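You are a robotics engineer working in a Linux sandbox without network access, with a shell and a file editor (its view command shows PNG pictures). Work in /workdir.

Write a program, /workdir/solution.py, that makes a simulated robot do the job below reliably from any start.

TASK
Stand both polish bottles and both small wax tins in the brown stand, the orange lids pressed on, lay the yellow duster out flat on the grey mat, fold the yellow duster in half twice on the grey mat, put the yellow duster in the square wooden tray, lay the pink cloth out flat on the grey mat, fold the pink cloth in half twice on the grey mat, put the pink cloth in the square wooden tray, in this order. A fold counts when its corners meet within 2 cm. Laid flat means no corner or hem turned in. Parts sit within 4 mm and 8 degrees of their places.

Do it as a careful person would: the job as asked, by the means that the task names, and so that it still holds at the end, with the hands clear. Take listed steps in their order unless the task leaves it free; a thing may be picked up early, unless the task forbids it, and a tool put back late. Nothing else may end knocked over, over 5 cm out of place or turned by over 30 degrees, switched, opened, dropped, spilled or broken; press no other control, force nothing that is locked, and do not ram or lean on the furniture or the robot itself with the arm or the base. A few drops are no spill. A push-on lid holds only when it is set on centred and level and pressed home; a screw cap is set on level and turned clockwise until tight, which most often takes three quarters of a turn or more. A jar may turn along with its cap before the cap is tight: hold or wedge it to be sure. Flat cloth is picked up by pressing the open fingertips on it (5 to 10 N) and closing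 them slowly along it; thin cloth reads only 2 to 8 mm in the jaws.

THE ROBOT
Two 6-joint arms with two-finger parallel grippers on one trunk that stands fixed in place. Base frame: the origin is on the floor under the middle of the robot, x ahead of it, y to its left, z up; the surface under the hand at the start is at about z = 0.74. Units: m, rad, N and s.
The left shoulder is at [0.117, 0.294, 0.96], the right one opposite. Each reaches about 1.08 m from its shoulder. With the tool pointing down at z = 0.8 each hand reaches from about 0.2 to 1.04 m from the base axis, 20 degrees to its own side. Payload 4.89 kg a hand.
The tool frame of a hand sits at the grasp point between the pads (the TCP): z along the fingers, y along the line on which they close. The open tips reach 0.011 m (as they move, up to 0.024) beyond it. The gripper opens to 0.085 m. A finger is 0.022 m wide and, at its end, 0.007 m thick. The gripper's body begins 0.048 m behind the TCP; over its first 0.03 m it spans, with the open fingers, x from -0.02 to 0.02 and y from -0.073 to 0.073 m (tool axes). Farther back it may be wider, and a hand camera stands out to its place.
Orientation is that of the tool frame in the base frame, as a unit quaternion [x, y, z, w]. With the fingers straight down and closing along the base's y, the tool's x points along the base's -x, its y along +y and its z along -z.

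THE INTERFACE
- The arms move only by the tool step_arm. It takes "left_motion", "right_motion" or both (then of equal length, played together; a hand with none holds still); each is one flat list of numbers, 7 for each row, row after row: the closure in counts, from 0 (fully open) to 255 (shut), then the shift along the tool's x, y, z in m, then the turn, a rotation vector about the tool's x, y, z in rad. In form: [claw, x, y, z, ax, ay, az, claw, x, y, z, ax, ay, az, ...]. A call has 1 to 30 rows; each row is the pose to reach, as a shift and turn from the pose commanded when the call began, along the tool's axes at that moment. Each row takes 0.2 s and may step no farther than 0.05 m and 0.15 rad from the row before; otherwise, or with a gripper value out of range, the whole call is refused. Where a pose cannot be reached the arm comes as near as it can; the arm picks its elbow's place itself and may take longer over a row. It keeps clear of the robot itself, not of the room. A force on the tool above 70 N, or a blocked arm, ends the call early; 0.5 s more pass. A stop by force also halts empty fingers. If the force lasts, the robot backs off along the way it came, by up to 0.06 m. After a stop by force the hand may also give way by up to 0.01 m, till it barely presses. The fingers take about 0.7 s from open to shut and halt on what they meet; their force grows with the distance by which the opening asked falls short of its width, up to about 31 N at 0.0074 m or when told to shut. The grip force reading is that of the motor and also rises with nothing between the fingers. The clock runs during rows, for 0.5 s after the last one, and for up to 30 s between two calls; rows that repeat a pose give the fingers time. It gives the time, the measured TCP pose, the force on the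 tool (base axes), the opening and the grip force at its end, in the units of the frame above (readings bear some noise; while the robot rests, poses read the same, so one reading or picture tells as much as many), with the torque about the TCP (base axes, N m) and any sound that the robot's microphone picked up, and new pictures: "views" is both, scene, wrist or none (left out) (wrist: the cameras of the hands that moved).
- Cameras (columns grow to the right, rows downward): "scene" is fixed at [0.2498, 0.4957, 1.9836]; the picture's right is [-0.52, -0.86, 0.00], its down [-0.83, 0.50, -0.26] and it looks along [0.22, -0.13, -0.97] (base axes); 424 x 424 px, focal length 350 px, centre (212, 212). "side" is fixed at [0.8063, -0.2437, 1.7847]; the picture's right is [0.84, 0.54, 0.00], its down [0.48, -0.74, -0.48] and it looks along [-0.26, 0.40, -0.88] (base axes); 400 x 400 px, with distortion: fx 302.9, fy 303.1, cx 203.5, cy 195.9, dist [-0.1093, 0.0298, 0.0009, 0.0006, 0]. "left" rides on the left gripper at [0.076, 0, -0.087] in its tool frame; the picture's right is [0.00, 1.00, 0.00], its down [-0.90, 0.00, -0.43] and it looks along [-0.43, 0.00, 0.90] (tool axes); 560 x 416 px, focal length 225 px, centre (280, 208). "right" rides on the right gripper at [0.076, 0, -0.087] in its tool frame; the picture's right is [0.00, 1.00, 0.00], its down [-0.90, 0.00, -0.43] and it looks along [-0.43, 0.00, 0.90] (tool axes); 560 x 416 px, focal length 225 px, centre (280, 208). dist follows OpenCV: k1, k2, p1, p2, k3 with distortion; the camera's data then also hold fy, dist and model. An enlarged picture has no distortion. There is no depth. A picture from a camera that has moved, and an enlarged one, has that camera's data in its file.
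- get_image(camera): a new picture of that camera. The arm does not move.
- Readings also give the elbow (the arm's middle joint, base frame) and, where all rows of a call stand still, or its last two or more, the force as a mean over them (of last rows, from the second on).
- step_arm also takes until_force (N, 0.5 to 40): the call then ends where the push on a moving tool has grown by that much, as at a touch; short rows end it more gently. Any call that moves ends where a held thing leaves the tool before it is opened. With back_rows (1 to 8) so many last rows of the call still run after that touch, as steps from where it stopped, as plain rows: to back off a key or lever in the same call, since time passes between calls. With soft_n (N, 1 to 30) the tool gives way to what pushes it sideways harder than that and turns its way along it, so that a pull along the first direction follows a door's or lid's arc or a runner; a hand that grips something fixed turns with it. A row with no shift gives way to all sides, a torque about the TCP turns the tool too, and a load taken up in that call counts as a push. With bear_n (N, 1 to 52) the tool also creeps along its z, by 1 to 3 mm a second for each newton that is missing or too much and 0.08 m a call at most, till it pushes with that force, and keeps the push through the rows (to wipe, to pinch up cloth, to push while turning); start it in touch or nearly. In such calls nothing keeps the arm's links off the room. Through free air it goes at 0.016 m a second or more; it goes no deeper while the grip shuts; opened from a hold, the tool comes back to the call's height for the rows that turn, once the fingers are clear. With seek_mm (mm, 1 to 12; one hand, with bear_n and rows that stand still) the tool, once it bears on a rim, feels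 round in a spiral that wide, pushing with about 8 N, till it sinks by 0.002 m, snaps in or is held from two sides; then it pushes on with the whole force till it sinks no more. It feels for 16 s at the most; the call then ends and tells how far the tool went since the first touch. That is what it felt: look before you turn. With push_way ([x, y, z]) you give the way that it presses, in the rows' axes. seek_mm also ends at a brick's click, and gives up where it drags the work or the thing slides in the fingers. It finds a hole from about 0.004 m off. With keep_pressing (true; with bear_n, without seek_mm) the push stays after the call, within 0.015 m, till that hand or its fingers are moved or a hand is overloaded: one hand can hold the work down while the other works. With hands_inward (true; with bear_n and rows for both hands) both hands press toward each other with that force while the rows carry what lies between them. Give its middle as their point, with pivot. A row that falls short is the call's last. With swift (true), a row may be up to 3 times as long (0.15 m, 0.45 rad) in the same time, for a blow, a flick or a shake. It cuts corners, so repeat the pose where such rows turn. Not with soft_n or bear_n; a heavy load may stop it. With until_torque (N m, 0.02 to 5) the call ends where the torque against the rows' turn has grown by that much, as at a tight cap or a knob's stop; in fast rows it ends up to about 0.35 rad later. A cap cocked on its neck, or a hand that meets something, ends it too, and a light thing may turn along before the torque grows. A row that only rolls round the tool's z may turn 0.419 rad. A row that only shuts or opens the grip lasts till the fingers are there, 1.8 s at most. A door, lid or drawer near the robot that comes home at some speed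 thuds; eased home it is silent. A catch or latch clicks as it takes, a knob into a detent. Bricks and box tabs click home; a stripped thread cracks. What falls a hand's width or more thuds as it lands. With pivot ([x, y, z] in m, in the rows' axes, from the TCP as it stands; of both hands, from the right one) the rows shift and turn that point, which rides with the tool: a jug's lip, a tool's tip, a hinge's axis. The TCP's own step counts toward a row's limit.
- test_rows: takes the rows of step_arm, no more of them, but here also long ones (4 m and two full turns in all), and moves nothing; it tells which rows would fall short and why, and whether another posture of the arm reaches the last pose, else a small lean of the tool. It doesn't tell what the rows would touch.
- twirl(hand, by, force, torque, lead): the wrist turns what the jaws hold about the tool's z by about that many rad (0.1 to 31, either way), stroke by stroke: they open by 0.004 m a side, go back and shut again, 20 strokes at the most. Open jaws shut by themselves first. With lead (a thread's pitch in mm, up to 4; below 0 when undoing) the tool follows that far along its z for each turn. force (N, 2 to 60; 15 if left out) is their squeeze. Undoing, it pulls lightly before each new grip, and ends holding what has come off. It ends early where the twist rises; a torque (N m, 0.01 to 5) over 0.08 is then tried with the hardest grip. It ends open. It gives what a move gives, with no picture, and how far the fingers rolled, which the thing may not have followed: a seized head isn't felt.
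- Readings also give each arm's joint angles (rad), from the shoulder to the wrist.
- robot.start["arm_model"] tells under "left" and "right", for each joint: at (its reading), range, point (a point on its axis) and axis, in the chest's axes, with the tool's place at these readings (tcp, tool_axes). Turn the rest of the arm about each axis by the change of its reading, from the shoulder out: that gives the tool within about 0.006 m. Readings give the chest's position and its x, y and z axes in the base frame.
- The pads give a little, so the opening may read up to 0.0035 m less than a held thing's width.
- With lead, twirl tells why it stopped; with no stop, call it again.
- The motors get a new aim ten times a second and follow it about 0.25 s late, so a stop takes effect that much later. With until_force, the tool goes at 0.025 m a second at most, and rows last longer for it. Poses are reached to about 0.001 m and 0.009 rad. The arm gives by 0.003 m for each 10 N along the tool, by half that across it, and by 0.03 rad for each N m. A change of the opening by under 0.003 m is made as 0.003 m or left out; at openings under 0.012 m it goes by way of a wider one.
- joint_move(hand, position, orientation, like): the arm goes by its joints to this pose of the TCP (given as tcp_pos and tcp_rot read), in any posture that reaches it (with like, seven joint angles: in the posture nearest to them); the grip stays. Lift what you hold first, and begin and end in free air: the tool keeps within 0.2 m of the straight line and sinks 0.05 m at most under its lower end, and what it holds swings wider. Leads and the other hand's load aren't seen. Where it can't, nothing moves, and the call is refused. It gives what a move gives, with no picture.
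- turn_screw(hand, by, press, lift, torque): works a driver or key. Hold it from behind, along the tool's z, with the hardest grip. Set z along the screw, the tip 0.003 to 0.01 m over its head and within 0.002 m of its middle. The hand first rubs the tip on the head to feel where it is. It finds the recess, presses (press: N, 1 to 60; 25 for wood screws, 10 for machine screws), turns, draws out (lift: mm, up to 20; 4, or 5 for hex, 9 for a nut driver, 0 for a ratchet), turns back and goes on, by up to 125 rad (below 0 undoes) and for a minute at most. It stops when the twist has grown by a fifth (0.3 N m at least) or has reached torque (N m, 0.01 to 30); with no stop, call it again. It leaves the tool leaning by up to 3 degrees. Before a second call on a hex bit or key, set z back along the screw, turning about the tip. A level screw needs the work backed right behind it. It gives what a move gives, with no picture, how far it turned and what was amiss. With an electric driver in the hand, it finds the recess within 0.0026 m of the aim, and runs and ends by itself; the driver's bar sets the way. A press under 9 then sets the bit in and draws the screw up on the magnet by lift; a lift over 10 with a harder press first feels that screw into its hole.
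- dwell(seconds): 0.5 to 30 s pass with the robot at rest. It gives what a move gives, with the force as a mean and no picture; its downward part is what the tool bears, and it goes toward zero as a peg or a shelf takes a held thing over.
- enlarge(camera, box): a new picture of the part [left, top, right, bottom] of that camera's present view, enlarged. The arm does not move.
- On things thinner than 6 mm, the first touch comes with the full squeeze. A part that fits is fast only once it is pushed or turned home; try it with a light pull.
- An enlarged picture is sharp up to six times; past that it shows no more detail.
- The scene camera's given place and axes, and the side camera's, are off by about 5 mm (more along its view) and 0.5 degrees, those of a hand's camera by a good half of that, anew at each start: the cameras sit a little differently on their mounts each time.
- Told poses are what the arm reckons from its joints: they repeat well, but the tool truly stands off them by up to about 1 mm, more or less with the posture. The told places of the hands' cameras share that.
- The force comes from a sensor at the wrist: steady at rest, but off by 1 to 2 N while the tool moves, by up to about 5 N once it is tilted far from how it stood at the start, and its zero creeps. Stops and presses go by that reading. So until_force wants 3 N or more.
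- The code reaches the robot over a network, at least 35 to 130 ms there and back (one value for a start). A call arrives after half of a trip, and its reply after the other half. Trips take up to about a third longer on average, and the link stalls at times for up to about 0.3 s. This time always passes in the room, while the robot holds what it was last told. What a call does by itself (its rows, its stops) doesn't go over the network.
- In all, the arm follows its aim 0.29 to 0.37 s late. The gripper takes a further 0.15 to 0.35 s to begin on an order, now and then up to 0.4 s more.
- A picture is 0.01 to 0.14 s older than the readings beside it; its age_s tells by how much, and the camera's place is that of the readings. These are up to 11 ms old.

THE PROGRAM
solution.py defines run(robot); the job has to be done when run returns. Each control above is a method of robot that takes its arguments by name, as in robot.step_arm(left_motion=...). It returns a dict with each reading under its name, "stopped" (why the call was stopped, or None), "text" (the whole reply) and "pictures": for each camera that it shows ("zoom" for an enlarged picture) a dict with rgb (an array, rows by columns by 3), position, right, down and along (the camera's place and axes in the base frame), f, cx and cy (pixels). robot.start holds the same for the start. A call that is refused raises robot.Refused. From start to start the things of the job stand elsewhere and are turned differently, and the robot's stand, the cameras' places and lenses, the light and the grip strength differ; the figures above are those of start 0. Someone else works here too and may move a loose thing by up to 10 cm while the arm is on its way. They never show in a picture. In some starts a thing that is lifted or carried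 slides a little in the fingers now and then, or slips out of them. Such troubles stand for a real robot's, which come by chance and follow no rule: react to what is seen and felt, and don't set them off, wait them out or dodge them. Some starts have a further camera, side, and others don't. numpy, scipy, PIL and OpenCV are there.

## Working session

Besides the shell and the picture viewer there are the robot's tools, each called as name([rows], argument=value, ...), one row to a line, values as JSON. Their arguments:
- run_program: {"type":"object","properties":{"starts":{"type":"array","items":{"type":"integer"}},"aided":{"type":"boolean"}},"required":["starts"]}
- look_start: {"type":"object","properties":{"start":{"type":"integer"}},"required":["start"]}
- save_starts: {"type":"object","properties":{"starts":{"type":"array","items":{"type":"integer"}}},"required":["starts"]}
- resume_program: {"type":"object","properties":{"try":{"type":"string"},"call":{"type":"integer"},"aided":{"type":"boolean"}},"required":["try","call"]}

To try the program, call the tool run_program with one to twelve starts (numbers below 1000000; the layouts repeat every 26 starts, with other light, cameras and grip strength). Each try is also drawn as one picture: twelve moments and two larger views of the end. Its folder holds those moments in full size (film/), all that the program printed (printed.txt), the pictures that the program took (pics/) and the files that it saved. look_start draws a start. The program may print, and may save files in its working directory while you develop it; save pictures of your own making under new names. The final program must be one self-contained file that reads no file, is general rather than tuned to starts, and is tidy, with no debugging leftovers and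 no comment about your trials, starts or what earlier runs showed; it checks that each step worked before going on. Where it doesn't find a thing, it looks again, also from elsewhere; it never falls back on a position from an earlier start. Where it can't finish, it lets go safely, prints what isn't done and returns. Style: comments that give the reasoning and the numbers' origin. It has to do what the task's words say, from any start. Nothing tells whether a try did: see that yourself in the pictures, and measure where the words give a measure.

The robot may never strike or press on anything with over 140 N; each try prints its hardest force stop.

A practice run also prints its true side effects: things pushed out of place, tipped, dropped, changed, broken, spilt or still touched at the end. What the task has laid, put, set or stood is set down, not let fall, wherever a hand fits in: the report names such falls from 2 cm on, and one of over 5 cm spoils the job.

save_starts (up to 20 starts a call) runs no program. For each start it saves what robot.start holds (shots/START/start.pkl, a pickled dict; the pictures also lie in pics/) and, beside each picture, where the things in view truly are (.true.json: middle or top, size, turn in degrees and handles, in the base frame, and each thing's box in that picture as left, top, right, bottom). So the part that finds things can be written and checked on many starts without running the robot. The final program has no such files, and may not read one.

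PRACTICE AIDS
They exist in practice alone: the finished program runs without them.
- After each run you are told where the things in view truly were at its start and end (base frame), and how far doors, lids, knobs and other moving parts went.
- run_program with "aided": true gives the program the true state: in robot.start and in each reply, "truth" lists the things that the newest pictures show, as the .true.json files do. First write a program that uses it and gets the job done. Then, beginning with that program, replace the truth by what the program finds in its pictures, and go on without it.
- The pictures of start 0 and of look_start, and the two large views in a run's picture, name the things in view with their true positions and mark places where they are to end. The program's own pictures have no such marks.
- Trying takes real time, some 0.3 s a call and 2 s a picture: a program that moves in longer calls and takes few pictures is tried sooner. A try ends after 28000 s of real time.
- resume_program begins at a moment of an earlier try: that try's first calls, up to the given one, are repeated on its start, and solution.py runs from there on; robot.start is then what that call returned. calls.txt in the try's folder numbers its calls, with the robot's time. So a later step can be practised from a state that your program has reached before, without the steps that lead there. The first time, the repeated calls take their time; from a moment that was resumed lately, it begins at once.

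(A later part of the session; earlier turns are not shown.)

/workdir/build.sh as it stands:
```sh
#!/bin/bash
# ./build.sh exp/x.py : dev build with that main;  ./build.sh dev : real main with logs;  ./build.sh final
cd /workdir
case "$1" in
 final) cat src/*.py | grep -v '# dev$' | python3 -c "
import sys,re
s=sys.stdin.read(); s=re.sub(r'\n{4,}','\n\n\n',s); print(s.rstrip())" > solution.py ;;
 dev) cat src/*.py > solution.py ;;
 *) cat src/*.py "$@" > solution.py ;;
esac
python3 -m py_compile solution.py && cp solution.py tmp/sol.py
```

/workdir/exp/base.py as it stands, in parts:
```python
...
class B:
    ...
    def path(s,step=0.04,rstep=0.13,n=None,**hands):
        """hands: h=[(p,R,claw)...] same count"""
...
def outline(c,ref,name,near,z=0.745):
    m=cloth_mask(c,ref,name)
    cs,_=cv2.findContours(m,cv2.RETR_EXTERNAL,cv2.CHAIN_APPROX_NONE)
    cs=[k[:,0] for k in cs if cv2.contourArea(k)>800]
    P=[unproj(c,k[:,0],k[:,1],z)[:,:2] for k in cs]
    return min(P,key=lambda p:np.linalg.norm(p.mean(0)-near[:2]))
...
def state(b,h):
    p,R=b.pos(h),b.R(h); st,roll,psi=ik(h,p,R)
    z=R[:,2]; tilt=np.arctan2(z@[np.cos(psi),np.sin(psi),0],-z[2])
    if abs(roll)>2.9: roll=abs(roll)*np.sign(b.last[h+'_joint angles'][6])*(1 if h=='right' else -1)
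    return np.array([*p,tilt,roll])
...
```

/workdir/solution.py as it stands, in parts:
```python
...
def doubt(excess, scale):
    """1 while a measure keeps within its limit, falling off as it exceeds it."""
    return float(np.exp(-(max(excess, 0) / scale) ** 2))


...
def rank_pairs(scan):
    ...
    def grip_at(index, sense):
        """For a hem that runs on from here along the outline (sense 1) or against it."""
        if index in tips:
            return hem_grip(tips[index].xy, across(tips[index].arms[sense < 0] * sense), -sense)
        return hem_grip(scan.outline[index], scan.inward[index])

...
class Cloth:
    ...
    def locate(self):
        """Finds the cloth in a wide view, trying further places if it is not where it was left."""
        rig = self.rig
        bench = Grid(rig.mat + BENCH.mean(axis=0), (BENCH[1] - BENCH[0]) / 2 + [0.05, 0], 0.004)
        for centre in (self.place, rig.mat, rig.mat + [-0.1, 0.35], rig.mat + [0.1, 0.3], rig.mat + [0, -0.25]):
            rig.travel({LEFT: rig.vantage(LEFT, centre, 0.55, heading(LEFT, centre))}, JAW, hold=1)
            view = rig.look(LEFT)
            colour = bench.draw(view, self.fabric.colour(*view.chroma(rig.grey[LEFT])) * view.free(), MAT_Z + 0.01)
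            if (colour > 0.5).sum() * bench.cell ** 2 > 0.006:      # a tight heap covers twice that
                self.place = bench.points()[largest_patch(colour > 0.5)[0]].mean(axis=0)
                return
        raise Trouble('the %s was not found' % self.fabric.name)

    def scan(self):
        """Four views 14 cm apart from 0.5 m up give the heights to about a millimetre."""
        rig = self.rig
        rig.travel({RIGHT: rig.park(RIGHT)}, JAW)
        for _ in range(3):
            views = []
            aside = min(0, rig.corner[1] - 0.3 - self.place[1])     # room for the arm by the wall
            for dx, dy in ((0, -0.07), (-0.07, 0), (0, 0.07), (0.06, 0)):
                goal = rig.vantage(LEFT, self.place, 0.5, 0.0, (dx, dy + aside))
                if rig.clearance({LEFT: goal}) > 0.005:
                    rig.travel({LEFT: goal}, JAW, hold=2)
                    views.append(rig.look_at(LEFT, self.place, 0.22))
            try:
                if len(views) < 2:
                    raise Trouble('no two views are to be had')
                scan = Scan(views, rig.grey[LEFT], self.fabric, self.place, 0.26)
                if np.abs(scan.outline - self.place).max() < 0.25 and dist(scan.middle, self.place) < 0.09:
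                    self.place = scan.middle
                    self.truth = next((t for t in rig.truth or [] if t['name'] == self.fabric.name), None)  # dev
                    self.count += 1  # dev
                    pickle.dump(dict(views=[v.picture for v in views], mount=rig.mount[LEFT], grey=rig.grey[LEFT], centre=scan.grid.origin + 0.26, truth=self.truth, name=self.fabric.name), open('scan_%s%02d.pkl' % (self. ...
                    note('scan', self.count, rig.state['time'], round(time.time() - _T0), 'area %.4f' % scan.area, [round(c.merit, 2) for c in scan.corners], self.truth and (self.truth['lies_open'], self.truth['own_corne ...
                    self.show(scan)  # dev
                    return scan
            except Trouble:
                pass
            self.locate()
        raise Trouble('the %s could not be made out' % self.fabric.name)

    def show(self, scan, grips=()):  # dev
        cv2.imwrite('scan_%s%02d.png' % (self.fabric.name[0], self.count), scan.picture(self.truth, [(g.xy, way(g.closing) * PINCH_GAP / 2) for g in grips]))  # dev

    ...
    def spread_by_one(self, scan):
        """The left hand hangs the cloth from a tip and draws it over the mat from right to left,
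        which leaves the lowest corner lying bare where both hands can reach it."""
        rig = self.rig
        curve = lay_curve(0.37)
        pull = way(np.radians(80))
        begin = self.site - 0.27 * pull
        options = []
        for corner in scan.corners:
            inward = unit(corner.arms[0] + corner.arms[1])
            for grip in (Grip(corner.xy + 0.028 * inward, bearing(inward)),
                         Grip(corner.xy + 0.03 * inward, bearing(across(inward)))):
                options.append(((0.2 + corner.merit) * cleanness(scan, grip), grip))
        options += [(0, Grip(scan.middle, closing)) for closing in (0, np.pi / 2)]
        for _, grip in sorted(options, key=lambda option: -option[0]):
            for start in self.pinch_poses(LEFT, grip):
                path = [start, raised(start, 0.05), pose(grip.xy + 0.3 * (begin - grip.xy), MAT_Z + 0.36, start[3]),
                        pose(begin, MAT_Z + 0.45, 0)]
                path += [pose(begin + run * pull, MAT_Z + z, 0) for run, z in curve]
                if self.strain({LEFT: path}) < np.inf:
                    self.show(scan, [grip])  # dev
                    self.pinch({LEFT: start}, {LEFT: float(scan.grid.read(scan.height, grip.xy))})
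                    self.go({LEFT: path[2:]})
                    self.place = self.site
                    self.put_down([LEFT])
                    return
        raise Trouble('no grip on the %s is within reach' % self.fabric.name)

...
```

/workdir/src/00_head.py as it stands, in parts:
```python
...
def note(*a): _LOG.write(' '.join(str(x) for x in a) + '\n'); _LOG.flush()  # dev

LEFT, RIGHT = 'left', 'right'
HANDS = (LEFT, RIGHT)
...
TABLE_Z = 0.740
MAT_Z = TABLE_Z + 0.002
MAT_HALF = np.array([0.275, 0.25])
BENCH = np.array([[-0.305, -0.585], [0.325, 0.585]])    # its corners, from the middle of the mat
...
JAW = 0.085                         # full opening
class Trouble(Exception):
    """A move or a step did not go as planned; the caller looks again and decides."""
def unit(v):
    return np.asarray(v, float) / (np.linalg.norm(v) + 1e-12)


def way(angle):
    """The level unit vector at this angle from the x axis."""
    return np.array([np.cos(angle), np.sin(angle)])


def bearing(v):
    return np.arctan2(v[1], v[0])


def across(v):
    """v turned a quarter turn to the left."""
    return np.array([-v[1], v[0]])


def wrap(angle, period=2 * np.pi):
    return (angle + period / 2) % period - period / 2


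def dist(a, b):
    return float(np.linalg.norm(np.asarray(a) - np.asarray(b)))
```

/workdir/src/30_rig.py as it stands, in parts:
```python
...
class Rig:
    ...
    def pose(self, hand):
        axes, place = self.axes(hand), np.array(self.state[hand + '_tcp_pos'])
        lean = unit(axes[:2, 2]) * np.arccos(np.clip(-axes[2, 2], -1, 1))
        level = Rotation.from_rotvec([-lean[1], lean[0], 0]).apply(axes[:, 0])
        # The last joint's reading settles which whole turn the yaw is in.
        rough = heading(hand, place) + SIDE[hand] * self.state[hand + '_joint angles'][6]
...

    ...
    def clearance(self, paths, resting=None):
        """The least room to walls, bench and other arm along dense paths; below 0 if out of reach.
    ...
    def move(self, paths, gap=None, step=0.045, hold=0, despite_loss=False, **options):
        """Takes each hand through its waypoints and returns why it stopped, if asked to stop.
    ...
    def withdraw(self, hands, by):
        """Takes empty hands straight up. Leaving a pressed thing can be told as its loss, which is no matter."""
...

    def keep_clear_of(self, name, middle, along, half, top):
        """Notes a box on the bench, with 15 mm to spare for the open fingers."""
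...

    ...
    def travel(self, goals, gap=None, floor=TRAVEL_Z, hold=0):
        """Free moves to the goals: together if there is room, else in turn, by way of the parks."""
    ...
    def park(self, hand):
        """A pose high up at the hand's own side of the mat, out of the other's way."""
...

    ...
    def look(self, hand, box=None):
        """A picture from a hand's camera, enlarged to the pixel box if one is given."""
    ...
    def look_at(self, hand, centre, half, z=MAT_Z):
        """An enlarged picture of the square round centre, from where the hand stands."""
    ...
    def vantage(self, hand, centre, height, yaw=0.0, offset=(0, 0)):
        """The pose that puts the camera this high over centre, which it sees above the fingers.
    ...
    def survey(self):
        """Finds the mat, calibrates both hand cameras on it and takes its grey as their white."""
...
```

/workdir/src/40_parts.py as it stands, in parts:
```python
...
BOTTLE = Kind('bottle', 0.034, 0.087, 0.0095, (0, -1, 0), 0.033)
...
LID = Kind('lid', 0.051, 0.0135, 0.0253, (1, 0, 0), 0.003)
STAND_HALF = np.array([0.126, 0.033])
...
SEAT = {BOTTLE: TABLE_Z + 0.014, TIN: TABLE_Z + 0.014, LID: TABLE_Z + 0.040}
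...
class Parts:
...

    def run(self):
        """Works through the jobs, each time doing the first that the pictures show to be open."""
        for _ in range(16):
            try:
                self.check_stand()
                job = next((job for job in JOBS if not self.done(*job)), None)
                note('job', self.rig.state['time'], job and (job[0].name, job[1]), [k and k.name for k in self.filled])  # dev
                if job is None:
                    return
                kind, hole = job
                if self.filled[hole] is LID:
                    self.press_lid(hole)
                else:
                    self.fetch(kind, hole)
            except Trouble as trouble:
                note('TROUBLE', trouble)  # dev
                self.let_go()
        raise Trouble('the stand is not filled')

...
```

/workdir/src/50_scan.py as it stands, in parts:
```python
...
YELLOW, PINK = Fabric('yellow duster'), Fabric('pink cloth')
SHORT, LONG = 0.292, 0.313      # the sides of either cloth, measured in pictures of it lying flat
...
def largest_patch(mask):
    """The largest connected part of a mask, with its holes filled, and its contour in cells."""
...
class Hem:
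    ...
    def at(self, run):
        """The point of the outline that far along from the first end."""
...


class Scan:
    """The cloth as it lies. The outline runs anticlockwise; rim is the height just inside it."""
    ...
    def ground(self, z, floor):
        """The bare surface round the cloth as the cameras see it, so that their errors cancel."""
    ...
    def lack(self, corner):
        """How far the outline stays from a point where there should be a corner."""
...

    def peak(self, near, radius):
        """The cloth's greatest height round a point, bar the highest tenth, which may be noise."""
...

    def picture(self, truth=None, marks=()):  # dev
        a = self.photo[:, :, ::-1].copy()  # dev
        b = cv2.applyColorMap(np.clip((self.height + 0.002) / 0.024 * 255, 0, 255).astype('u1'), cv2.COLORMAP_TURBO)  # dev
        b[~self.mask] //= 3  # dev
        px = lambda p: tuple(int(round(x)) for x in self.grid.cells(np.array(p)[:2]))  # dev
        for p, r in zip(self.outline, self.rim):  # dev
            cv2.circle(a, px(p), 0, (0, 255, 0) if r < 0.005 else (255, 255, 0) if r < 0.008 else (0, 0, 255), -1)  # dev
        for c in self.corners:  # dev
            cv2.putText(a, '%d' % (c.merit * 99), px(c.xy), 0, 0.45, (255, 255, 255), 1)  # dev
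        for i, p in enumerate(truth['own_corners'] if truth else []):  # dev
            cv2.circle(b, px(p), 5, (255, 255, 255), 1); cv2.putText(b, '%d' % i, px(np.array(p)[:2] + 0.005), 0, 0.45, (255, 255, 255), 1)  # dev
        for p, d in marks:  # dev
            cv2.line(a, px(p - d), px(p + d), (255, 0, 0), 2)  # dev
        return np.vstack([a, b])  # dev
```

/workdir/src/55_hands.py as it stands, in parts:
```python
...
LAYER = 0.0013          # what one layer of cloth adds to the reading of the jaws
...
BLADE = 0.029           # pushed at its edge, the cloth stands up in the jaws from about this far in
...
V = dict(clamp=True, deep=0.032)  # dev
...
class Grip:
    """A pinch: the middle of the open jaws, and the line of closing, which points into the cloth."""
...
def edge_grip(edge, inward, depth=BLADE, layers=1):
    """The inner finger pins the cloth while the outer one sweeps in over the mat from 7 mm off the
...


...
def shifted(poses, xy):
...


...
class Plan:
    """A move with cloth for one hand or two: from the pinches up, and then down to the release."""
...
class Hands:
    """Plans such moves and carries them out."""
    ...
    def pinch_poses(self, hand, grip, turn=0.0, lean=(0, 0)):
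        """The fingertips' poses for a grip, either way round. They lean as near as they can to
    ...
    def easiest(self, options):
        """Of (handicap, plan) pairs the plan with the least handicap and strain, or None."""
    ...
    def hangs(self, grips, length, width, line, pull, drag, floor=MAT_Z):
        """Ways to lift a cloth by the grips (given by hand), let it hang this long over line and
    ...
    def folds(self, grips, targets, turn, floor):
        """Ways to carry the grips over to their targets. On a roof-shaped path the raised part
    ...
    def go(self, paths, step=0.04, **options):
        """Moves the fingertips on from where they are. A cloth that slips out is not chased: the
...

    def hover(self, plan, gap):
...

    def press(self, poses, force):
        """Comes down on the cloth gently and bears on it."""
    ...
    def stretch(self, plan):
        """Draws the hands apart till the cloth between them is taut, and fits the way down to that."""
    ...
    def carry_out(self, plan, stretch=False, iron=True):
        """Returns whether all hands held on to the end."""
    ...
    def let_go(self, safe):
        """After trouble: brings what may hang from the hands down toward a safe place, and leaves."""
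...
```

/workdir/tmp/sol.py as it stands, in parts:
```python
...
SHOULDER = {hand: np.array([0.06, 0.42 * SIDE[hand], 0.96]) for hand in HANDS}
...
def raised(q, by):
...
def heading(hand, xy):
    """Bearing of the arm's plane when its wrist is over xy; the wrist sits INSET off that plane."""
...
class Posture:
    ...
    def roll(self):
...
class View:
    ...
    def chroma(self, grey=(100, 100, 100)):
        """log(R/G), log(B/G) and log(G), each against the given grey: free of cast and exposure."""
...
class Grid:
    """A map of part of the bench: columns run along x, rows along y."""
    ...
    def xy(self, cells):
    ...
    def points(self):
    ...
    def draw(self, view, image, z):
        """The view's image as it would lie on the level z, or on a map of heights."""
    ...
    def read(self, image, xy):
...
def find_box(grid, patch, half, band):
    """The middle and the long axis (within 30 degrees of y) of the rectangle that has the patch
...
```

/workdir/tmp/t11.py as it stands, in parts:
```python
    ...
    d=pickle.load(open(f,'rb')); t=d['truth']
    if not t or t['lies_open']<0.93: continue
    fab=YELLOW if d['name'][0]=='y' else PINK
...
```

```bash
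cd /workdir && sed -i 's/^EMPTY = 0.0011 .*/EMPTY = 0.0014          # shut on nothing they read up to 1.2 mm, on a single layer 1.6 mm or more/' src/55_hands.py && cat > src/60_cloth.py <<'E'


# ---------------------------------------------------------------------------------------------
# The tray
# ---------------------------------------------------------------------------------------------
TRAY_HALF = np.array([0.125, 0.1225])
TRAY_FLOOR, TRAY_RIM = TABLE_Z + 0.007, TABLE_Z + 0.035


class Tray:
    def __init__(self, rig):
        self.rig = rig
        self.middle, self.along = rig.mat + [0.18, -0.4], None      # where to look first
        self.cloths = 0

    def find(self):
        rig = self.rig
        for shift in ((0, 0), (0, 0), (-0.12, 0), (0, 0.15), (0, 0), (0, 0)):
            centre = self.middle + shift
            rig.travel({LEFT: rig.park(LEFT), RIGHT: rig.vantage(RIGHT, centre, 0.42, heading(RIGHT, centre))}, JAW, hold=2)
            view = rig.look_at(RIGHT, centre, 0.24, TRAY_RIM)
            red, blue, _ = view.chroma(rig.grey[RIGHT])
            grid = Grid(centre, 0.26, 0.002)
            wood = grid.draw(view, (red > 0.04) * (blue < -0.17) * view.free(), TRAY_RIM)
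            self.middle, self.along = find_box(grid, wood, TRAY_HALF, 0.007) or (self.middle, None)
            if self.along is not None and dist(self.middle, centre) < 0.05:
                rig.keep_clear_of('tray', self.middle, self.along, TRAY_HALF, TRAY_RIM)
                return
        raise Trouble('the tray was not found')


# ---------------------------------------------------------------------------------------------
# One cloth, from its heap to the tray
# ---------------------------------------------------------------------------------------------
INSET_GRIP = 0.014      # a finger is 22 mm wide, so this far from a corner it is wholly on the hem


def doubt(excess, scale):
    """1 while a measure keeps within its limit, falling off as it exceeds it."""
    return float(np.exp(-(max(excess, 0) / scale) ** 2))


def cleanness(scan, grip):
    """How likely the inner finger is to meet a single layer there, and the outer one bare ground."""
    def spots(runs):
        return np.array([grip.xy + s * grip.inward + t * across(grip.inward) for s in runs for t in (-0.009, 0, 0.009)])

    inner, outer = spots(np.linspace(-0.004, 0.024, 7)), spots((-0.024, -0.018))
    on_cloth = scan.grid.read(scan.mask, inner)
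    if on_cloth.mean() < 0.6:
        return 0.0
    low = doubt(np.percentile(scan.grid.read(scan.height, inner)[on_cloth], 85) - 0.006, 0.008)
    return (0.15 + 0.85 * low) * (1 - 0.7 * scan.grid.read(scan.mask, outer).mean())


def rank_pairs(scan, hung_from):
    """Pairs of grips for two hands, as (worth, grip, grip, whether they span a whole hem).

    Hung from two neighbouring corners the cloth falls flat. Hung from any fair length of one
    hem it shows the opposite hem with both its corners. Two tips at random only spread it a little.
    A hem lies lower than a fold; also, folds run toward the place that the cloth last hung from.
    """
    count = len(scan.outline)
    tips = {corner.index: corner for corner in scan.corners}
    spots = sorted(set(tips) | {i for i in range(0, count, 5) if all(abs(wrap(i - k, count)) > 7 for k in tips)})

    def grip_at(index, sense):
        """For a hem that runs on from here along the outline (sense 1) or against it."""
        if index not in tips:
            return edge_grip(scan.outline[index], scan.inward[index])
        arm = tips[index].arms[sense < 0]
        return edge_grip(tips[index].xy + INSET_GRIP / np.tan(min(tips[index].angle, np.pi / 2) / 2) * arm, sense * across(arm))

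    grips = {(i, sense): grip_at(i, sense) for i in spots for sense in (1, -1)}
    clean = {key: cleanness(scan, grip) for key, grip in grips.items()}
    pairs = []
    for a, b in itertools.permutations(spots, 2):
        steps, span = (b - a) % count, dist(grips[a, 1].held, grips[b, -1].held)
        if not 0.09 < span < LONG or steps > count / 2:
            continue
        along = unit(scan.outline[b] - scan.outline[a])
        bow = (scan.stretch(a, steps) - scan.outline[a]) @ across(along)
        low = doubt(np.mean(scan.stretch(a, steps, scan.rim) > 0.0065) - 0.2, 0.3)
        ray = (scan.outline[a] + scan.outline[b]) / 2 - hung_from
        if np.linalg.norm(ray) > 0.15 and unit(ray) @ across(along) < -0.55:
            low = max(low, 0.6)
        # An outward bulge hides a corner; an inward one may be just a pleat in the hem.
        one_hem = low * doubt(-bow.min() - 0.012, 0.018) * doubt(bow.max() - 0.015, 0.03)
        merits = [tips[i].merit if i in tips else 0 for i in (a, b)]
        both = merits[0] * merits[1]
        between = any(c.merit > 0.4 and 0 < (c.index - a) % count < steps for c in scan.corners)
        whole = both * max(one_hem, 0.0 if between else 0.55)
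        part = (1 - both) * max(one_hem, 0.25 * (a in tips and b in tips)) * (span + 0.1 * sum(merits))
        single = clean[a, 1] * clean[b, -1]
        pairs.append((whole * single ** 0.5 + part * single ** 0.2, grips[a, 1], grips[b, -1], whole > 0.3))
    return pairs


class Cloth:
    def __init__(self, rig, hands, tray, fabric):
        self.rig, self.hands, self.tray, self.fabric = rig, hands, tray, fabric
        self.place = rig.mat + [-0.03, 0.42]    # where to look first: the bench left of the mat
        # The place for the flat cloth, well inside the mat, that is nearest to both arms.
        self.site = np.clip([0.55, 0.0], rig.mat - MAT_HALF + LONG / 2 + 0.04, rig.mat + MAT_HALF - LONG / 2 - 0.04)
        self.hung_from = self.place
        self.hangs_by_one = 0       # in a row
        self.missed = []            # grips that have failed on the cloth as it lies now
        self.mended = set()         # repairs tried since it was last laid down
        self.open_side = None       # of the folded cloth: the way from its middle to its free hems
        self.count = 0  # dev

    # ----- seeing

    def locate(self):
        """Finds the cloth in a wide view, trying further places if it is not where it was left."""
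        rig = self.rig
        bench = Grid(rig.mat + BENCH.mean(axis=0), (BENCH[1] - BENCH[0]) / 2 + [0.05, 0], 0.004)
        for centre in (self.place, rig.mat, rig.mat + [-0.1, 0.35], rig.mat + [0.1, 0.3], rig.mat + [0, -0.35]):
            hand = self.watcher(centre)
            rig.travel({hand: rig.vantage(hand, centre, 0.55, heading(hand, centre))}, JAW, hold=1)
            view = rig.look(hand)
            colour = bench.draw(view, self.fabric.colour(*view.chroma(rig.grey[hand])) * view.free(), MAT_Z + 0.01)
            if (colour > 0.5).sum() * bench.cell ** 2 > 0.006:      # a tight heap covers twice that
                self.place = bench.points()[largest_patch(colour > 0.5)[0]].mean(axis=0)
                return
        raise Trouble('the %s was not found' % self.fabric.name)

    def watcher(self, xy):
        """The hand that looks at this place; the other one is sent out of the way."""
        hand, other = HANDS if xy[1] > self.rig.mat[1] - MAT_HALF[1] else HANDS[::-1]
        if dist(self.rig.pose(other)[:3], self.rig.park(other)[:3]) > 0.01:
            self.rig.travel({other: self.rig.park(other)}, JAW)
        return hand

    def scan(self):
        """Four views 14 cm apart from 0.5 m up give the heights to about a millimetre."""
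        rig = self.rig
        for _ in range(3):
            hand, views = self.watcher(self.place), []
            aside = min(0, rig.corner[1] - 0.3 - self.place[1])     # room for the arm by the wall
            for dx, dy in ((0, -0.07), (-0.07, 0), (0, 0.07), (0.06, 0)):
                goal = rig.vantage(hand, self.place, 0.5, 0.0, (dx, dy + aside))
                if rig.clearance({hand: goal}) > 0.005:
                    rig.travel({hand: goal}, JAW, hold=2)
                    views.append(rig.look_at(hand, self.place, 0.22))
            with suppress(Trouble):
                if len(views) < 2:
                    raise Trouble('no two views are to be had')
                scan = Scan(views, rig.grey[hand], self.fabric, self.place, 0.26)
                if np.abs(scan.outline - self.place).max() < 0.25 and dist(scan.middle, self.place) < 0.09:
                    self.place = scan.middle
                    self.record(scan, hand)  # dev
                    return scan
            self.locate()
        raise Trouble('the %s could not be made out' % self.fabric.name)

    def record(self, scan, hand):  # dev
        rig = self.rig  # dev
        self.truth = t = next((t for t in rig.truth or [] if t['name'] == self.fabric.name), None)  # dev
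        self.count += 1  # dev
        pickle.dump(dict(views=[v.picture for v in scan.views], mount=rig.mount[hand], grey=rig.grey[hand], centre=scan.grid.origin + 0.26, truth=t, name=self.fabric.name, mat=rig.mat, hung=self.hung_from), open('scan_%s%02d.pkl' % (self.fabric.name[0], self.count), 'wb'))  # dev
        self.errors = None  # dev
        if t:  # dev
            c = np.array(t['own_corners']); d = np.linalg.norm(c[:, None] - c, axis=2)  # dev
            self.errors = (min(max(d[0, 1], d[2, 3]), max(d[1, 2], d[0, 3])), d.max())  # dev
        note('scan', self.fabric.name[0], self.count, rig.state['time'], round(time.time() - _T0), 'area %.4f' % scan.area, t and 'open %.2f e1 %.0f e2 %.0f' % (t['lies_open'], self.errors[0] * 1000, self.errors[1] * 1000), [round(c.merit, 2) for c in scan.corners], t and t['own_corners'])  # dev
        self.show(scan)  # dev

    def show(self, scan, plan=None):  # dev
        cv2.imwrite('scan_%s%02d.png' % (self.fabric.name[0], self.count), scan.picture(self.truth, [(g.xy, g.inward * max(g.gap, 0.01) / 2) for g in (plan.grips.values() if plan else ())]))  # dev

    # ----- spreading

    def line(self, pull, length, drag):
        """Where to let the cloth hang so that it comes to lie on the site. The whole way stays
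        over the mat, so that a cloth that slips out falls neither off the bench nor on the stand."""
        run = length + drag
        slack = np.maximum(MAT_HALF - [0.05, 0.04] - run / 2 * np.abs(pull), 0)
        middle = np.clip(self.site - (drag + BLADE) / 2 * pull, self.rig.mat - slack, self.rig.mat + slack)
        return middle - run / 2 * pull

    def hang(self, scan, plan, **options):
        self.show(scan, plan)  # dev
        self.missed += [grip.xy for grip in plan.grips.values()]
        self.hands.carry_out(plan, **options)
        self.missed, self.mended = [], set()
        self.hung_from = np.mean([path[-1][:2] for path in plan.down.values()], axis=0)
        self.place = (self.hung_from + np.mean([path[0][:2] for path in plan.down.values()], axis=0)) / 2 + 0.02 * plan.pull

    def fresh(self, grip):
        """A factor against grips that have just failed, with some chance in it."""
        return 0.35 ** sum(dist(grip.xy, xy) < 0.018 for xy in self.missed) * np.exp(0.1 * self.hands.chance.normal())

    def hangs_by_two(self, grips, length, width, drag):
        for order, k in itertools.product((grips, grips[::-1]), range(4)):
            pull = way(k * np.pi / 2)
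            yield from self.hands.hangs(dict(zip(HANDS, order)), length, width, self.line(pull, length, drag), pull, drag)

    def spread(self, scan):
        """Hangs the cloth from the most promising pair of places, or else from one, and lays it down."""
        on_mat = np.all(np.abs(scan.middle - self.rig.mat) < MAT_HALF)
        pairs = [(worth * self.fresh(a) * self.fresh(b), a, b, whole)
                 for worth, a, b, whole in (rank_pairs(scan, self.hung_from) if on_mat else ())]
        tried = []
        for worth, a, b, whole in sorted(pairs, key=lambda pair: -pair[0]):
            if worth < 0.11 / (1 + self.hangs_by_one) or len(tried) > 7:
                break
            if any(dist(a.xy, c.xy) + dist(b.xy, d.xy) < 0.03 for c, d in tried):
                continue
            tried.append((a, b))
            span = dist(a.held, b.held)
            taut = whole and span > SHORT - 2 * INSET_GRIP - 0.012
            width = span if taut else min(span + (0.2 if whole else 0.08), LONG - 2 * INSET_GRIP)
            plan = self.hands.easiest(self.hangs_by_two((a, b), LONG - BLADE if whole else 0.33, width, 0.05))
            if plan:
                note('PAIR', round(worth, 2), whole, round(span, 2), plan.pull.round(), 'flip' if unit(plan.up[LEFT][-1][:2] - plan.up[RIGHT][-1][:2]) @ across(plan.pull) * (across(plan.grips[LEFT].inward + plan.grips[RIGHT].inward) @ (plan.grips[LEFT].xy - plan.grips[RIGHT].xy)) > 0 else 'plain')  # dev
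                self.hang(scan, plan, stretch=not taut)
                self.hangs_by_one = 0
                return
        self.spread_by_one(scan, self.single_grips(scan))

    def single_grips(self, scan):
        """Tips of the outline, best first: hung from a corner the cloth shows the opposite one.
        The tip farthest from where it last hung is a corner. Pinches from above come last."""
        options = []
        for corner in scan.corners:
            grip = edge_grip(corner.xy, unit(corner.arms[0] + corner.arms[1]), BLADE + 0.006)
            far = dist(corner.xy, self.hung_from)
            options.append(((0.2 + corner.merit) * (0.3 + cleanness(scan, grip)) * (0.1 + far) ** 2 * self.fresh(grip), grip))
        from_above = [Grip(scan.middle + 0.015 * self.hands.chance.normal(size=2), way(k * np.pi / 4), 0.05) for k in range(4)]
        tips = [grip for _, grip in sorted(options, key=lambda option: -option[0])]
        return from_above + tips if len(self.missed) % 4 == 3 else tips + from_above

    def spread_by_one(self, scan, grips):
        """One hand draws the cloth across the mat, best from right to left: that leaves its lowest
        corner lying bare where both hands can reach it."""
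        for grip in grips:
            plan = self.hands.easiest(
                (handicap + 0.3 * (pull[1] < 0), plan) for hand in HANDS for pull in (way(np.pi / 2), way(-np.pi / 2))
                for handicap, plan in self.hands.hangs({hand: grip}, 0.39, 0, self.line(pull, 0.39, 0.03), pull, 0.03))
            if plan:
                note('ONE', list(plan.starts), plan.pull.round())  # dev
                self.hang(scan, plan)
                self.hangs_by_one += 1
                return
        raise Trouble('no grip on the %s is within reach' % self.fabric.name)

    # ----- making it quite flat

    def flaws(self, scan):
        """For each corner and each hem, its worst measure as a share of what a flat cloth may show.
        A part that is turned in takes 20 mm or more off the outline and lies over 10 mm high."""
        hems = scan.hems
        corners = [max(scan.lack(hem.ends[0]) / 0.0105, scan.peak(hem.ends[0], 0.035) / 0.021) for hem in hems]
        first_long = hems[0].length + hems[2].length > hems[1].length + hems[3].length
        edges = []
        for k, hem in enumerate(hems):
            depth = (LONG, SHORT)[(k % 2 == 0) == first_long]
            short_by = depth - min(hems[k - 1].length, hems[(k + 1) % 4].length)
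            edges.append(max(np.percentile(hem.rim, 90) / 0.0105, short_by / 0.012) + np.mean(hem.rim))
        return np.array(corners), np.array(edges)

    def on_mat(self, points):
        return bool(np.all(np.abs(points - self.rig.mat) < MAT_HALF))

    def is_flat(self, scan):
        return scan.area > 0.95 * SHORT * LONG and np.max(self.flaws(scan)) < 1 and self.on_mat(scan.outline)

    def flatten(self, scan):
        """A cloth that is nearly flat gets each of two repairs once, before it is hung anew."""
        if scan.area > 0.9 * SHORT * LONG:
            corners, edges = self.flaws(scan)
            note('  flaws', corners, edges, self.on_mat(scan.outline))  # dev
            for repair in (self.draw_out, self.smooth) if edges.max() > 1 else (self.smooth, self.draw_out):
                if repair.__name__ not in self.mended:
                    self.mended.add(repair.__name__)
                    if repair(scan, corners, edges):
                        return
        self.spread(scan)

    def strokes(self, grips):
        """Ways to move fingertips along the cloth, each by its grip's slide."""
        for starts in itertools.product(*(self.hands.pinch_poses(hand, grip) for hand, grip in grips.items())):
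            starts = dict(zip(grips, starts))
            ends = {hand: [shifted(q, grips[hand].held - grips[hand].xy)] for hand, q in starts.items()}
            yield 0, Plan(grips, starts, {hand: [] for hand in grips}, ends, -grips[next(iter(grips))].inward)

    def smooth(self, scan, corners, edges):
        """A fingertip skims outward over each corner that stands up or lies over, and presses it."""
        done = False
        for k in np.flatnonzero(corners > 1):
            hem = scan.hems[k]
            inward = unit(hem.along - scan.hems[k - 1].along)
            run = 2 * min(scan.lack(hem.ends[0]), 0.04) + 0.025
            grip = Grip(hem.ends[0] + (run + 0.015) * inward, inward, 0.0, -run)
            plan = self.hands.easiest(option for hand in HANDS for option in self.strokes({hand: grip}))
            if plan:
                note('SMOOTH', k, list(plan.starts))  # dev
                self.show(scan, plan)  # dev
                self.hands.hover(plan, 0.0)
                self.hands.go({hand: [raised(q, 0.004), raised(plan.down[hand][0], 0.003)] for hand, q in plan.starts.items()},
                              0.005, until_force=5)
                self.hands.press({hand: path[0] for hand, path in plan.down.items()}, 5)
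                self.rig.withdraw(plan.starts, 0.09)
                done = True
        return done

    def draw_out(self, scan, corners, edges):
        """Slides the cloth away from its worst side: what is turned under stays behind and unrolls."""
        worst = np.maximum(edges, np.maximum(corners, np.roll(corners, -1))) + 0.3 * edges
        for k in np.argsort(-worst)[:2]:
            hem = scan.hems[(k + 2) % 4]
            run = max((run for run in (0.06, 0.05, 0.04, 0.03) if self.on_mat(hem.ends - (run + 0.006) * hem.inward)), default=0)
            grips = [Grip(hem.at(at) + 0.025 * hem.inward, hem.inward, 0.015, -run) for at in (0.04, hem.length - 0.04)]
            plan = run and worst[k] > 1.2 and self.hands.easiest(
                option for order in (grips, grips[::-1]) for option in self.strokes(dict(zip(HANDS, order))))
            if plan:
                note('DRAG', k, run)  # dev
                self.show(scan, plan)  # dev
                self.hands.hover(plan, 0.015)
                self.hands.press(plan.starts, 4)
                self.rig.move({hand: shifted(self.rig.pose(hand), -run * hem.inward) for hand in HANDS},
                              step=0.01, despite_loss=True, bear_n=4)
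                self.rig.withdraw(HANDS, 0.09)
                self.place = self.place - run * hem.inward
                return True
        return False

    # ----- folding

    def far_from_right(self, xy):
        """A handicap for leaving the free corners where the right hand, which takes them to the tray, has to lean."""
        return 6 * max(0, dist(xy, SHOULDER[RIGHT][:2]) - 0.85)

    def fold_once(self, scan):
        """Both hands take a hem by its corners and lay it on the opposite hem."""
        def options():
            for k, hem in enumerate(scan.hems):
                far = scan.hems[(k + 2) % 4]
                grips = [edge_grip(hem.at(run), hem.inward) for run in (INSET_GRIP, hem.length - INSET_GRIP)]
                half = dist(grips[0].held, grips[1].held) / 2
                targets = [far.at(far.length / 2 + sense * half) + BLADE * far.inward for sense in (1, -1)]
                if not V['clamp']: targets = [t - 0.012 * hem.inward for t in targets]  # dev
                turn = wrap(bearing(-far.inward) - bearing(hem.inward))
                for order in (1, -1):
                    for handicap, plan in self.hands.folds(dict(zip(HANDS, grips[::order])), dict(zip(HANDS, targets[::order])),
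                                                           turn, MAT_Z + LAYER):
                        yield handicap + min(self.far_from_right(end) for end in far.ends), plan

        plan = self.hands.easiest(options())
        if not plan:
            raise Trouble('no first fold is within reach')
        note('FOLD1', 'B', plan.pull.round(2))  # dev
        self.show(scan, plan)  # dev
        self.hands.carry_out(plan)
        self.open_side = plan.pull
        self.place = scan.middle + SHORT / 4 * plan.pull

    def fold_once_a(self, scan):  # dev
        def options():  # dev
            for k in (0, 1):  # dev
                grips = [Grip(h.at(h.length / 2) + 0.014 * h.inward, h.along, 0.036) for h in (scan.hems[k], scan.hems[k + 2])]  # dev
                yield from self.hangs_by_two(grips, scan.hems[k].length / 2 - 0.015, dist(grips[0].xy, grips[1].xy), 0.03)  # dev
        plan = self.hands.easiest(options())  # dev
        if not plan: raise Trouble('no first fold is within reach')  # dev
        note('FOLD1', 'A', plan.pull.round(2))  # dev
        self.hang(scan, plan, iron=False)  # dev
        self.open_side = -plan.pull  # dev

    def fold_again(self, scan):
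        """A narrow end of the strip, both layers together, is laid on its other end."""
        hems = scan.hems
        free = int(np.argmin([hem.inward @ self.open_side for hem in hems]))

        def options():
            for sense in (1, -1):
                hem, far = hems[(free + sense) % 4], hems[(free - sense) % 4]
                turn = wrap(bearing(-far.inward) - bearing(hem.inward))
                corner = far.ends[(sense + 1) // 2]
                # Distances are taken from the first fold, which is where both ends must agree.
                for runs, hands in ((((hem.length / 2,), (LEFT,)), ((hem.length / 2,), (RIGHT,))) if V['fold2'] == 'd' else  # dev
                                    (((0.02, hem.length - 0.02), HANDS), ((0.02, hem.length - 0.02), HANDS[::-1]))):  # dev
                    grips = [edge_grip(hem.at(hem.length - run if sense > 0 else run), hem.inward, V['deep'], 2) for run in runs]
                    targets = [far.at(run if sense > 0 else far.length - run) + V['deep'] * far.inward for run in runs]
                    for handicap, plan in self.hands.folds(dict(zip(hands, grips)), dict(zip(hands, targets)), turn, MAT_Z + 2 * LAYER):
                        yield handicap + self.far_from_right(corner), plan

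        plan = self.hands.easiest(options())
        if not plan and V['fold2'] == 'c': V['fold2'] = 'd'; plan = self.hands.easiest(options())  # dev
        if not plan:
            raise Trouble('no second fold is within reach')
        note('FOLD2', V['fold2'], V['deep'], list(plan.starts), plan.pull.round(2))  # dev
        self.show(scan, plan)  # dev
        self.hands.carry_out(plan)
        self.open_side = unit(plan.pull - hems[free].inward)
        self.place = scan.middle + SHORT / 4 * plan.pull

    def stow(self, scan, middle, along, floor):
        """The right hand takes all four corners together and lays the cloth down along a diagonal of the tray."""
        hems = scan.hems
        k = int(np.argmax([hem.ends[0] @ self.open_side for hem in hems]))
        corner, inward = hems[k].ends[0], unit(hems[k].along - hems[k - 1].along)
        depth = V['deep'] + 0.012
        corner = corner + ((scan.outline - corner) @ inward).min() * inward
        size = ((scan.outline - corner) @ inward).max()
        grips, first = [edge_grip(corner, inward, depth, 4)], bearing(along) + np.pi / 4
        if V['stow'] == 'm':  # dev
            depth, first, size = V['deep'], bearing(along), (hems[0].length + hems[1].length) / 2  # dev
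            grips = [edge_grip(h.at(h.length / 2), h.inward, depth, 4) for h in (hems[k], hems[k - 1])]  # dev
        drag = 0.02
        tray = self.rig.boxes.pop('tray', None)
        plan = self.hands.easiest(option for grip in grips for pull in way(first + np.arange(4) * np.pi / 2).T
                                  for option in self.hands.hangs({RIGHT: grip}, size - depth, 0, middle - (size / 2 + drag) * pull, pull, drag, floor))
        if not plan:
            raise Trouble('the way to the tray is out of reach')
        note('STOW', V['stow'], V['deep'], plan.pull.round(2), round(size, 3))  # dev
        self.show(scan, plan)  # dev
        try:
            self.hands.carry_out(plan)
        finally:
            if tray: self.rig.boxes['tray'] = tray
        self.open_side = plan.pull
        if V['stow'] == 'm':  # dev
            sign = np.sign(across(-plan.grips[RIGHT].inward) @ -inward) * np.sign(way(plan.starts[RIGHT][3]) @ across(-plan.grips[RIGHT].inward)) * np.sign(way(plan.down[RIGHT][-1][3]) @ across(plan.pull))  # dev
            self.open_side = unit(plan.pull + sign * across(plan.pull))  # dev
        self.place = middle
E
cat > exp/c3.py <<'E'


def run(robot):
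    rig = Rig(robot)
    h = int(round(robot.start['pictures']['scene']['position'][0] * 1e4))
    rng = np.random.default_rng(h)
    rig.survey()
    pickle.dump((rig.mount, rig.grey, rig.mat), open('rig.pkl', 'wb'))
    rig.travel({LEFT: rig.park(LEFT)})
    parts = Parts(rig)
    try:
        parts.run(10)
    except Trouble as e:
        note('PARTSFAILED', e)
    note('parts done', rig.state['time'], time.time() - _T0)
    rig.keep_clear_of('stand', parts.stand, parts.along if parts.along is not None else way(np.pi / 2), STAND_HALF, SEAT[LID] + LID.height)
    rig.keep_clear_of('bottles', parts.stand + [0, -0.07], way(np.pi / 2), (0.05, 0.02), SEAT[BOTTLE] + BOTTLE.height)
    tray, hands = Tray(rig), Hands(rig)
    tray.find()
    note('tray', tray.middle, tray.along, [t for t in rig.truth if 'tray' in t['name']])
    for n, fabric in enumerate((YELLOW, PINK)):
        if time.time() - _T0 > 2300: break
        V.update(clamp=bool(rng.random() < 0.6), deep=float(rng.choice([0.031, 0.04])), fold1='AB'[int(rng.random() < 0.6)], fold2='cd'[int(rng.random() < 0.6)], stow='km'[int(rng.random() < 0.4)], peek=False)
        note('CLOTH', fabric.name, V)
        c = Cloth(rig, hands, tray, fabric)
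        stage = 0
        try:
            c.locate()
        except Trouble as e:
            note('FAILED', e); continue
        for r in range(20):
            if time.time() - _T0 > 3300: break
            try:
                scan = c.scan()
                V['peek'] = scan.area > 0.8 * SHORT * LONG or stage > 0
                if stage == 0:
                    flat = c.is_flat(scan)
                    if flat: note('FLAT')
                    if flat or (r >= 9 and scan.area > 0.93 * SHORT * LONG):
                        (c.fold_once if V['fold1'] == 'B' else c.fold_once_a)(scan); stage = 1
                    elif r >= 13: break
                    else: c.flatten(scan)
                elif stage == 1:
                    c.fold_again(scan); stage = 2
                elif stage == 2 and c.errors and c.errors[1] < 0.03:
                    c.stow(scan, c.site - [0.03, 0.02], way(0), MAT_Z); stage = 3
                    V['stow'] = 'km'[V['stow'] == 'k']
                elif stage in (2, 3):
                    tray.find()
                    c.stow(scan, tray.middle, tray.along, TRAY_FLOOR + n * 0.008); stage = 4
                else:
                    break
            except Trouble as e:
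                note('TROUBLE', e)
                hands.let_go(c.site)
        if stage < 4: break
    note('end', rig.state['time'], time.time() - _T0)
E
sed -i 's/    def run(self):\n        """Works through/XX/' src/40_parts.py; python3 - <<'E'
p='/workdir/src/40_parts.py'; s=open(p).read()
s=s.replace("    def run(self):","    def run(self, rounds=16):").replace("for _ in range(16):","for _ in range(rounds):")
open(p,'w').write(s)
E
./build.sh exp/c3.py && echo ok
```

```text
ok
```

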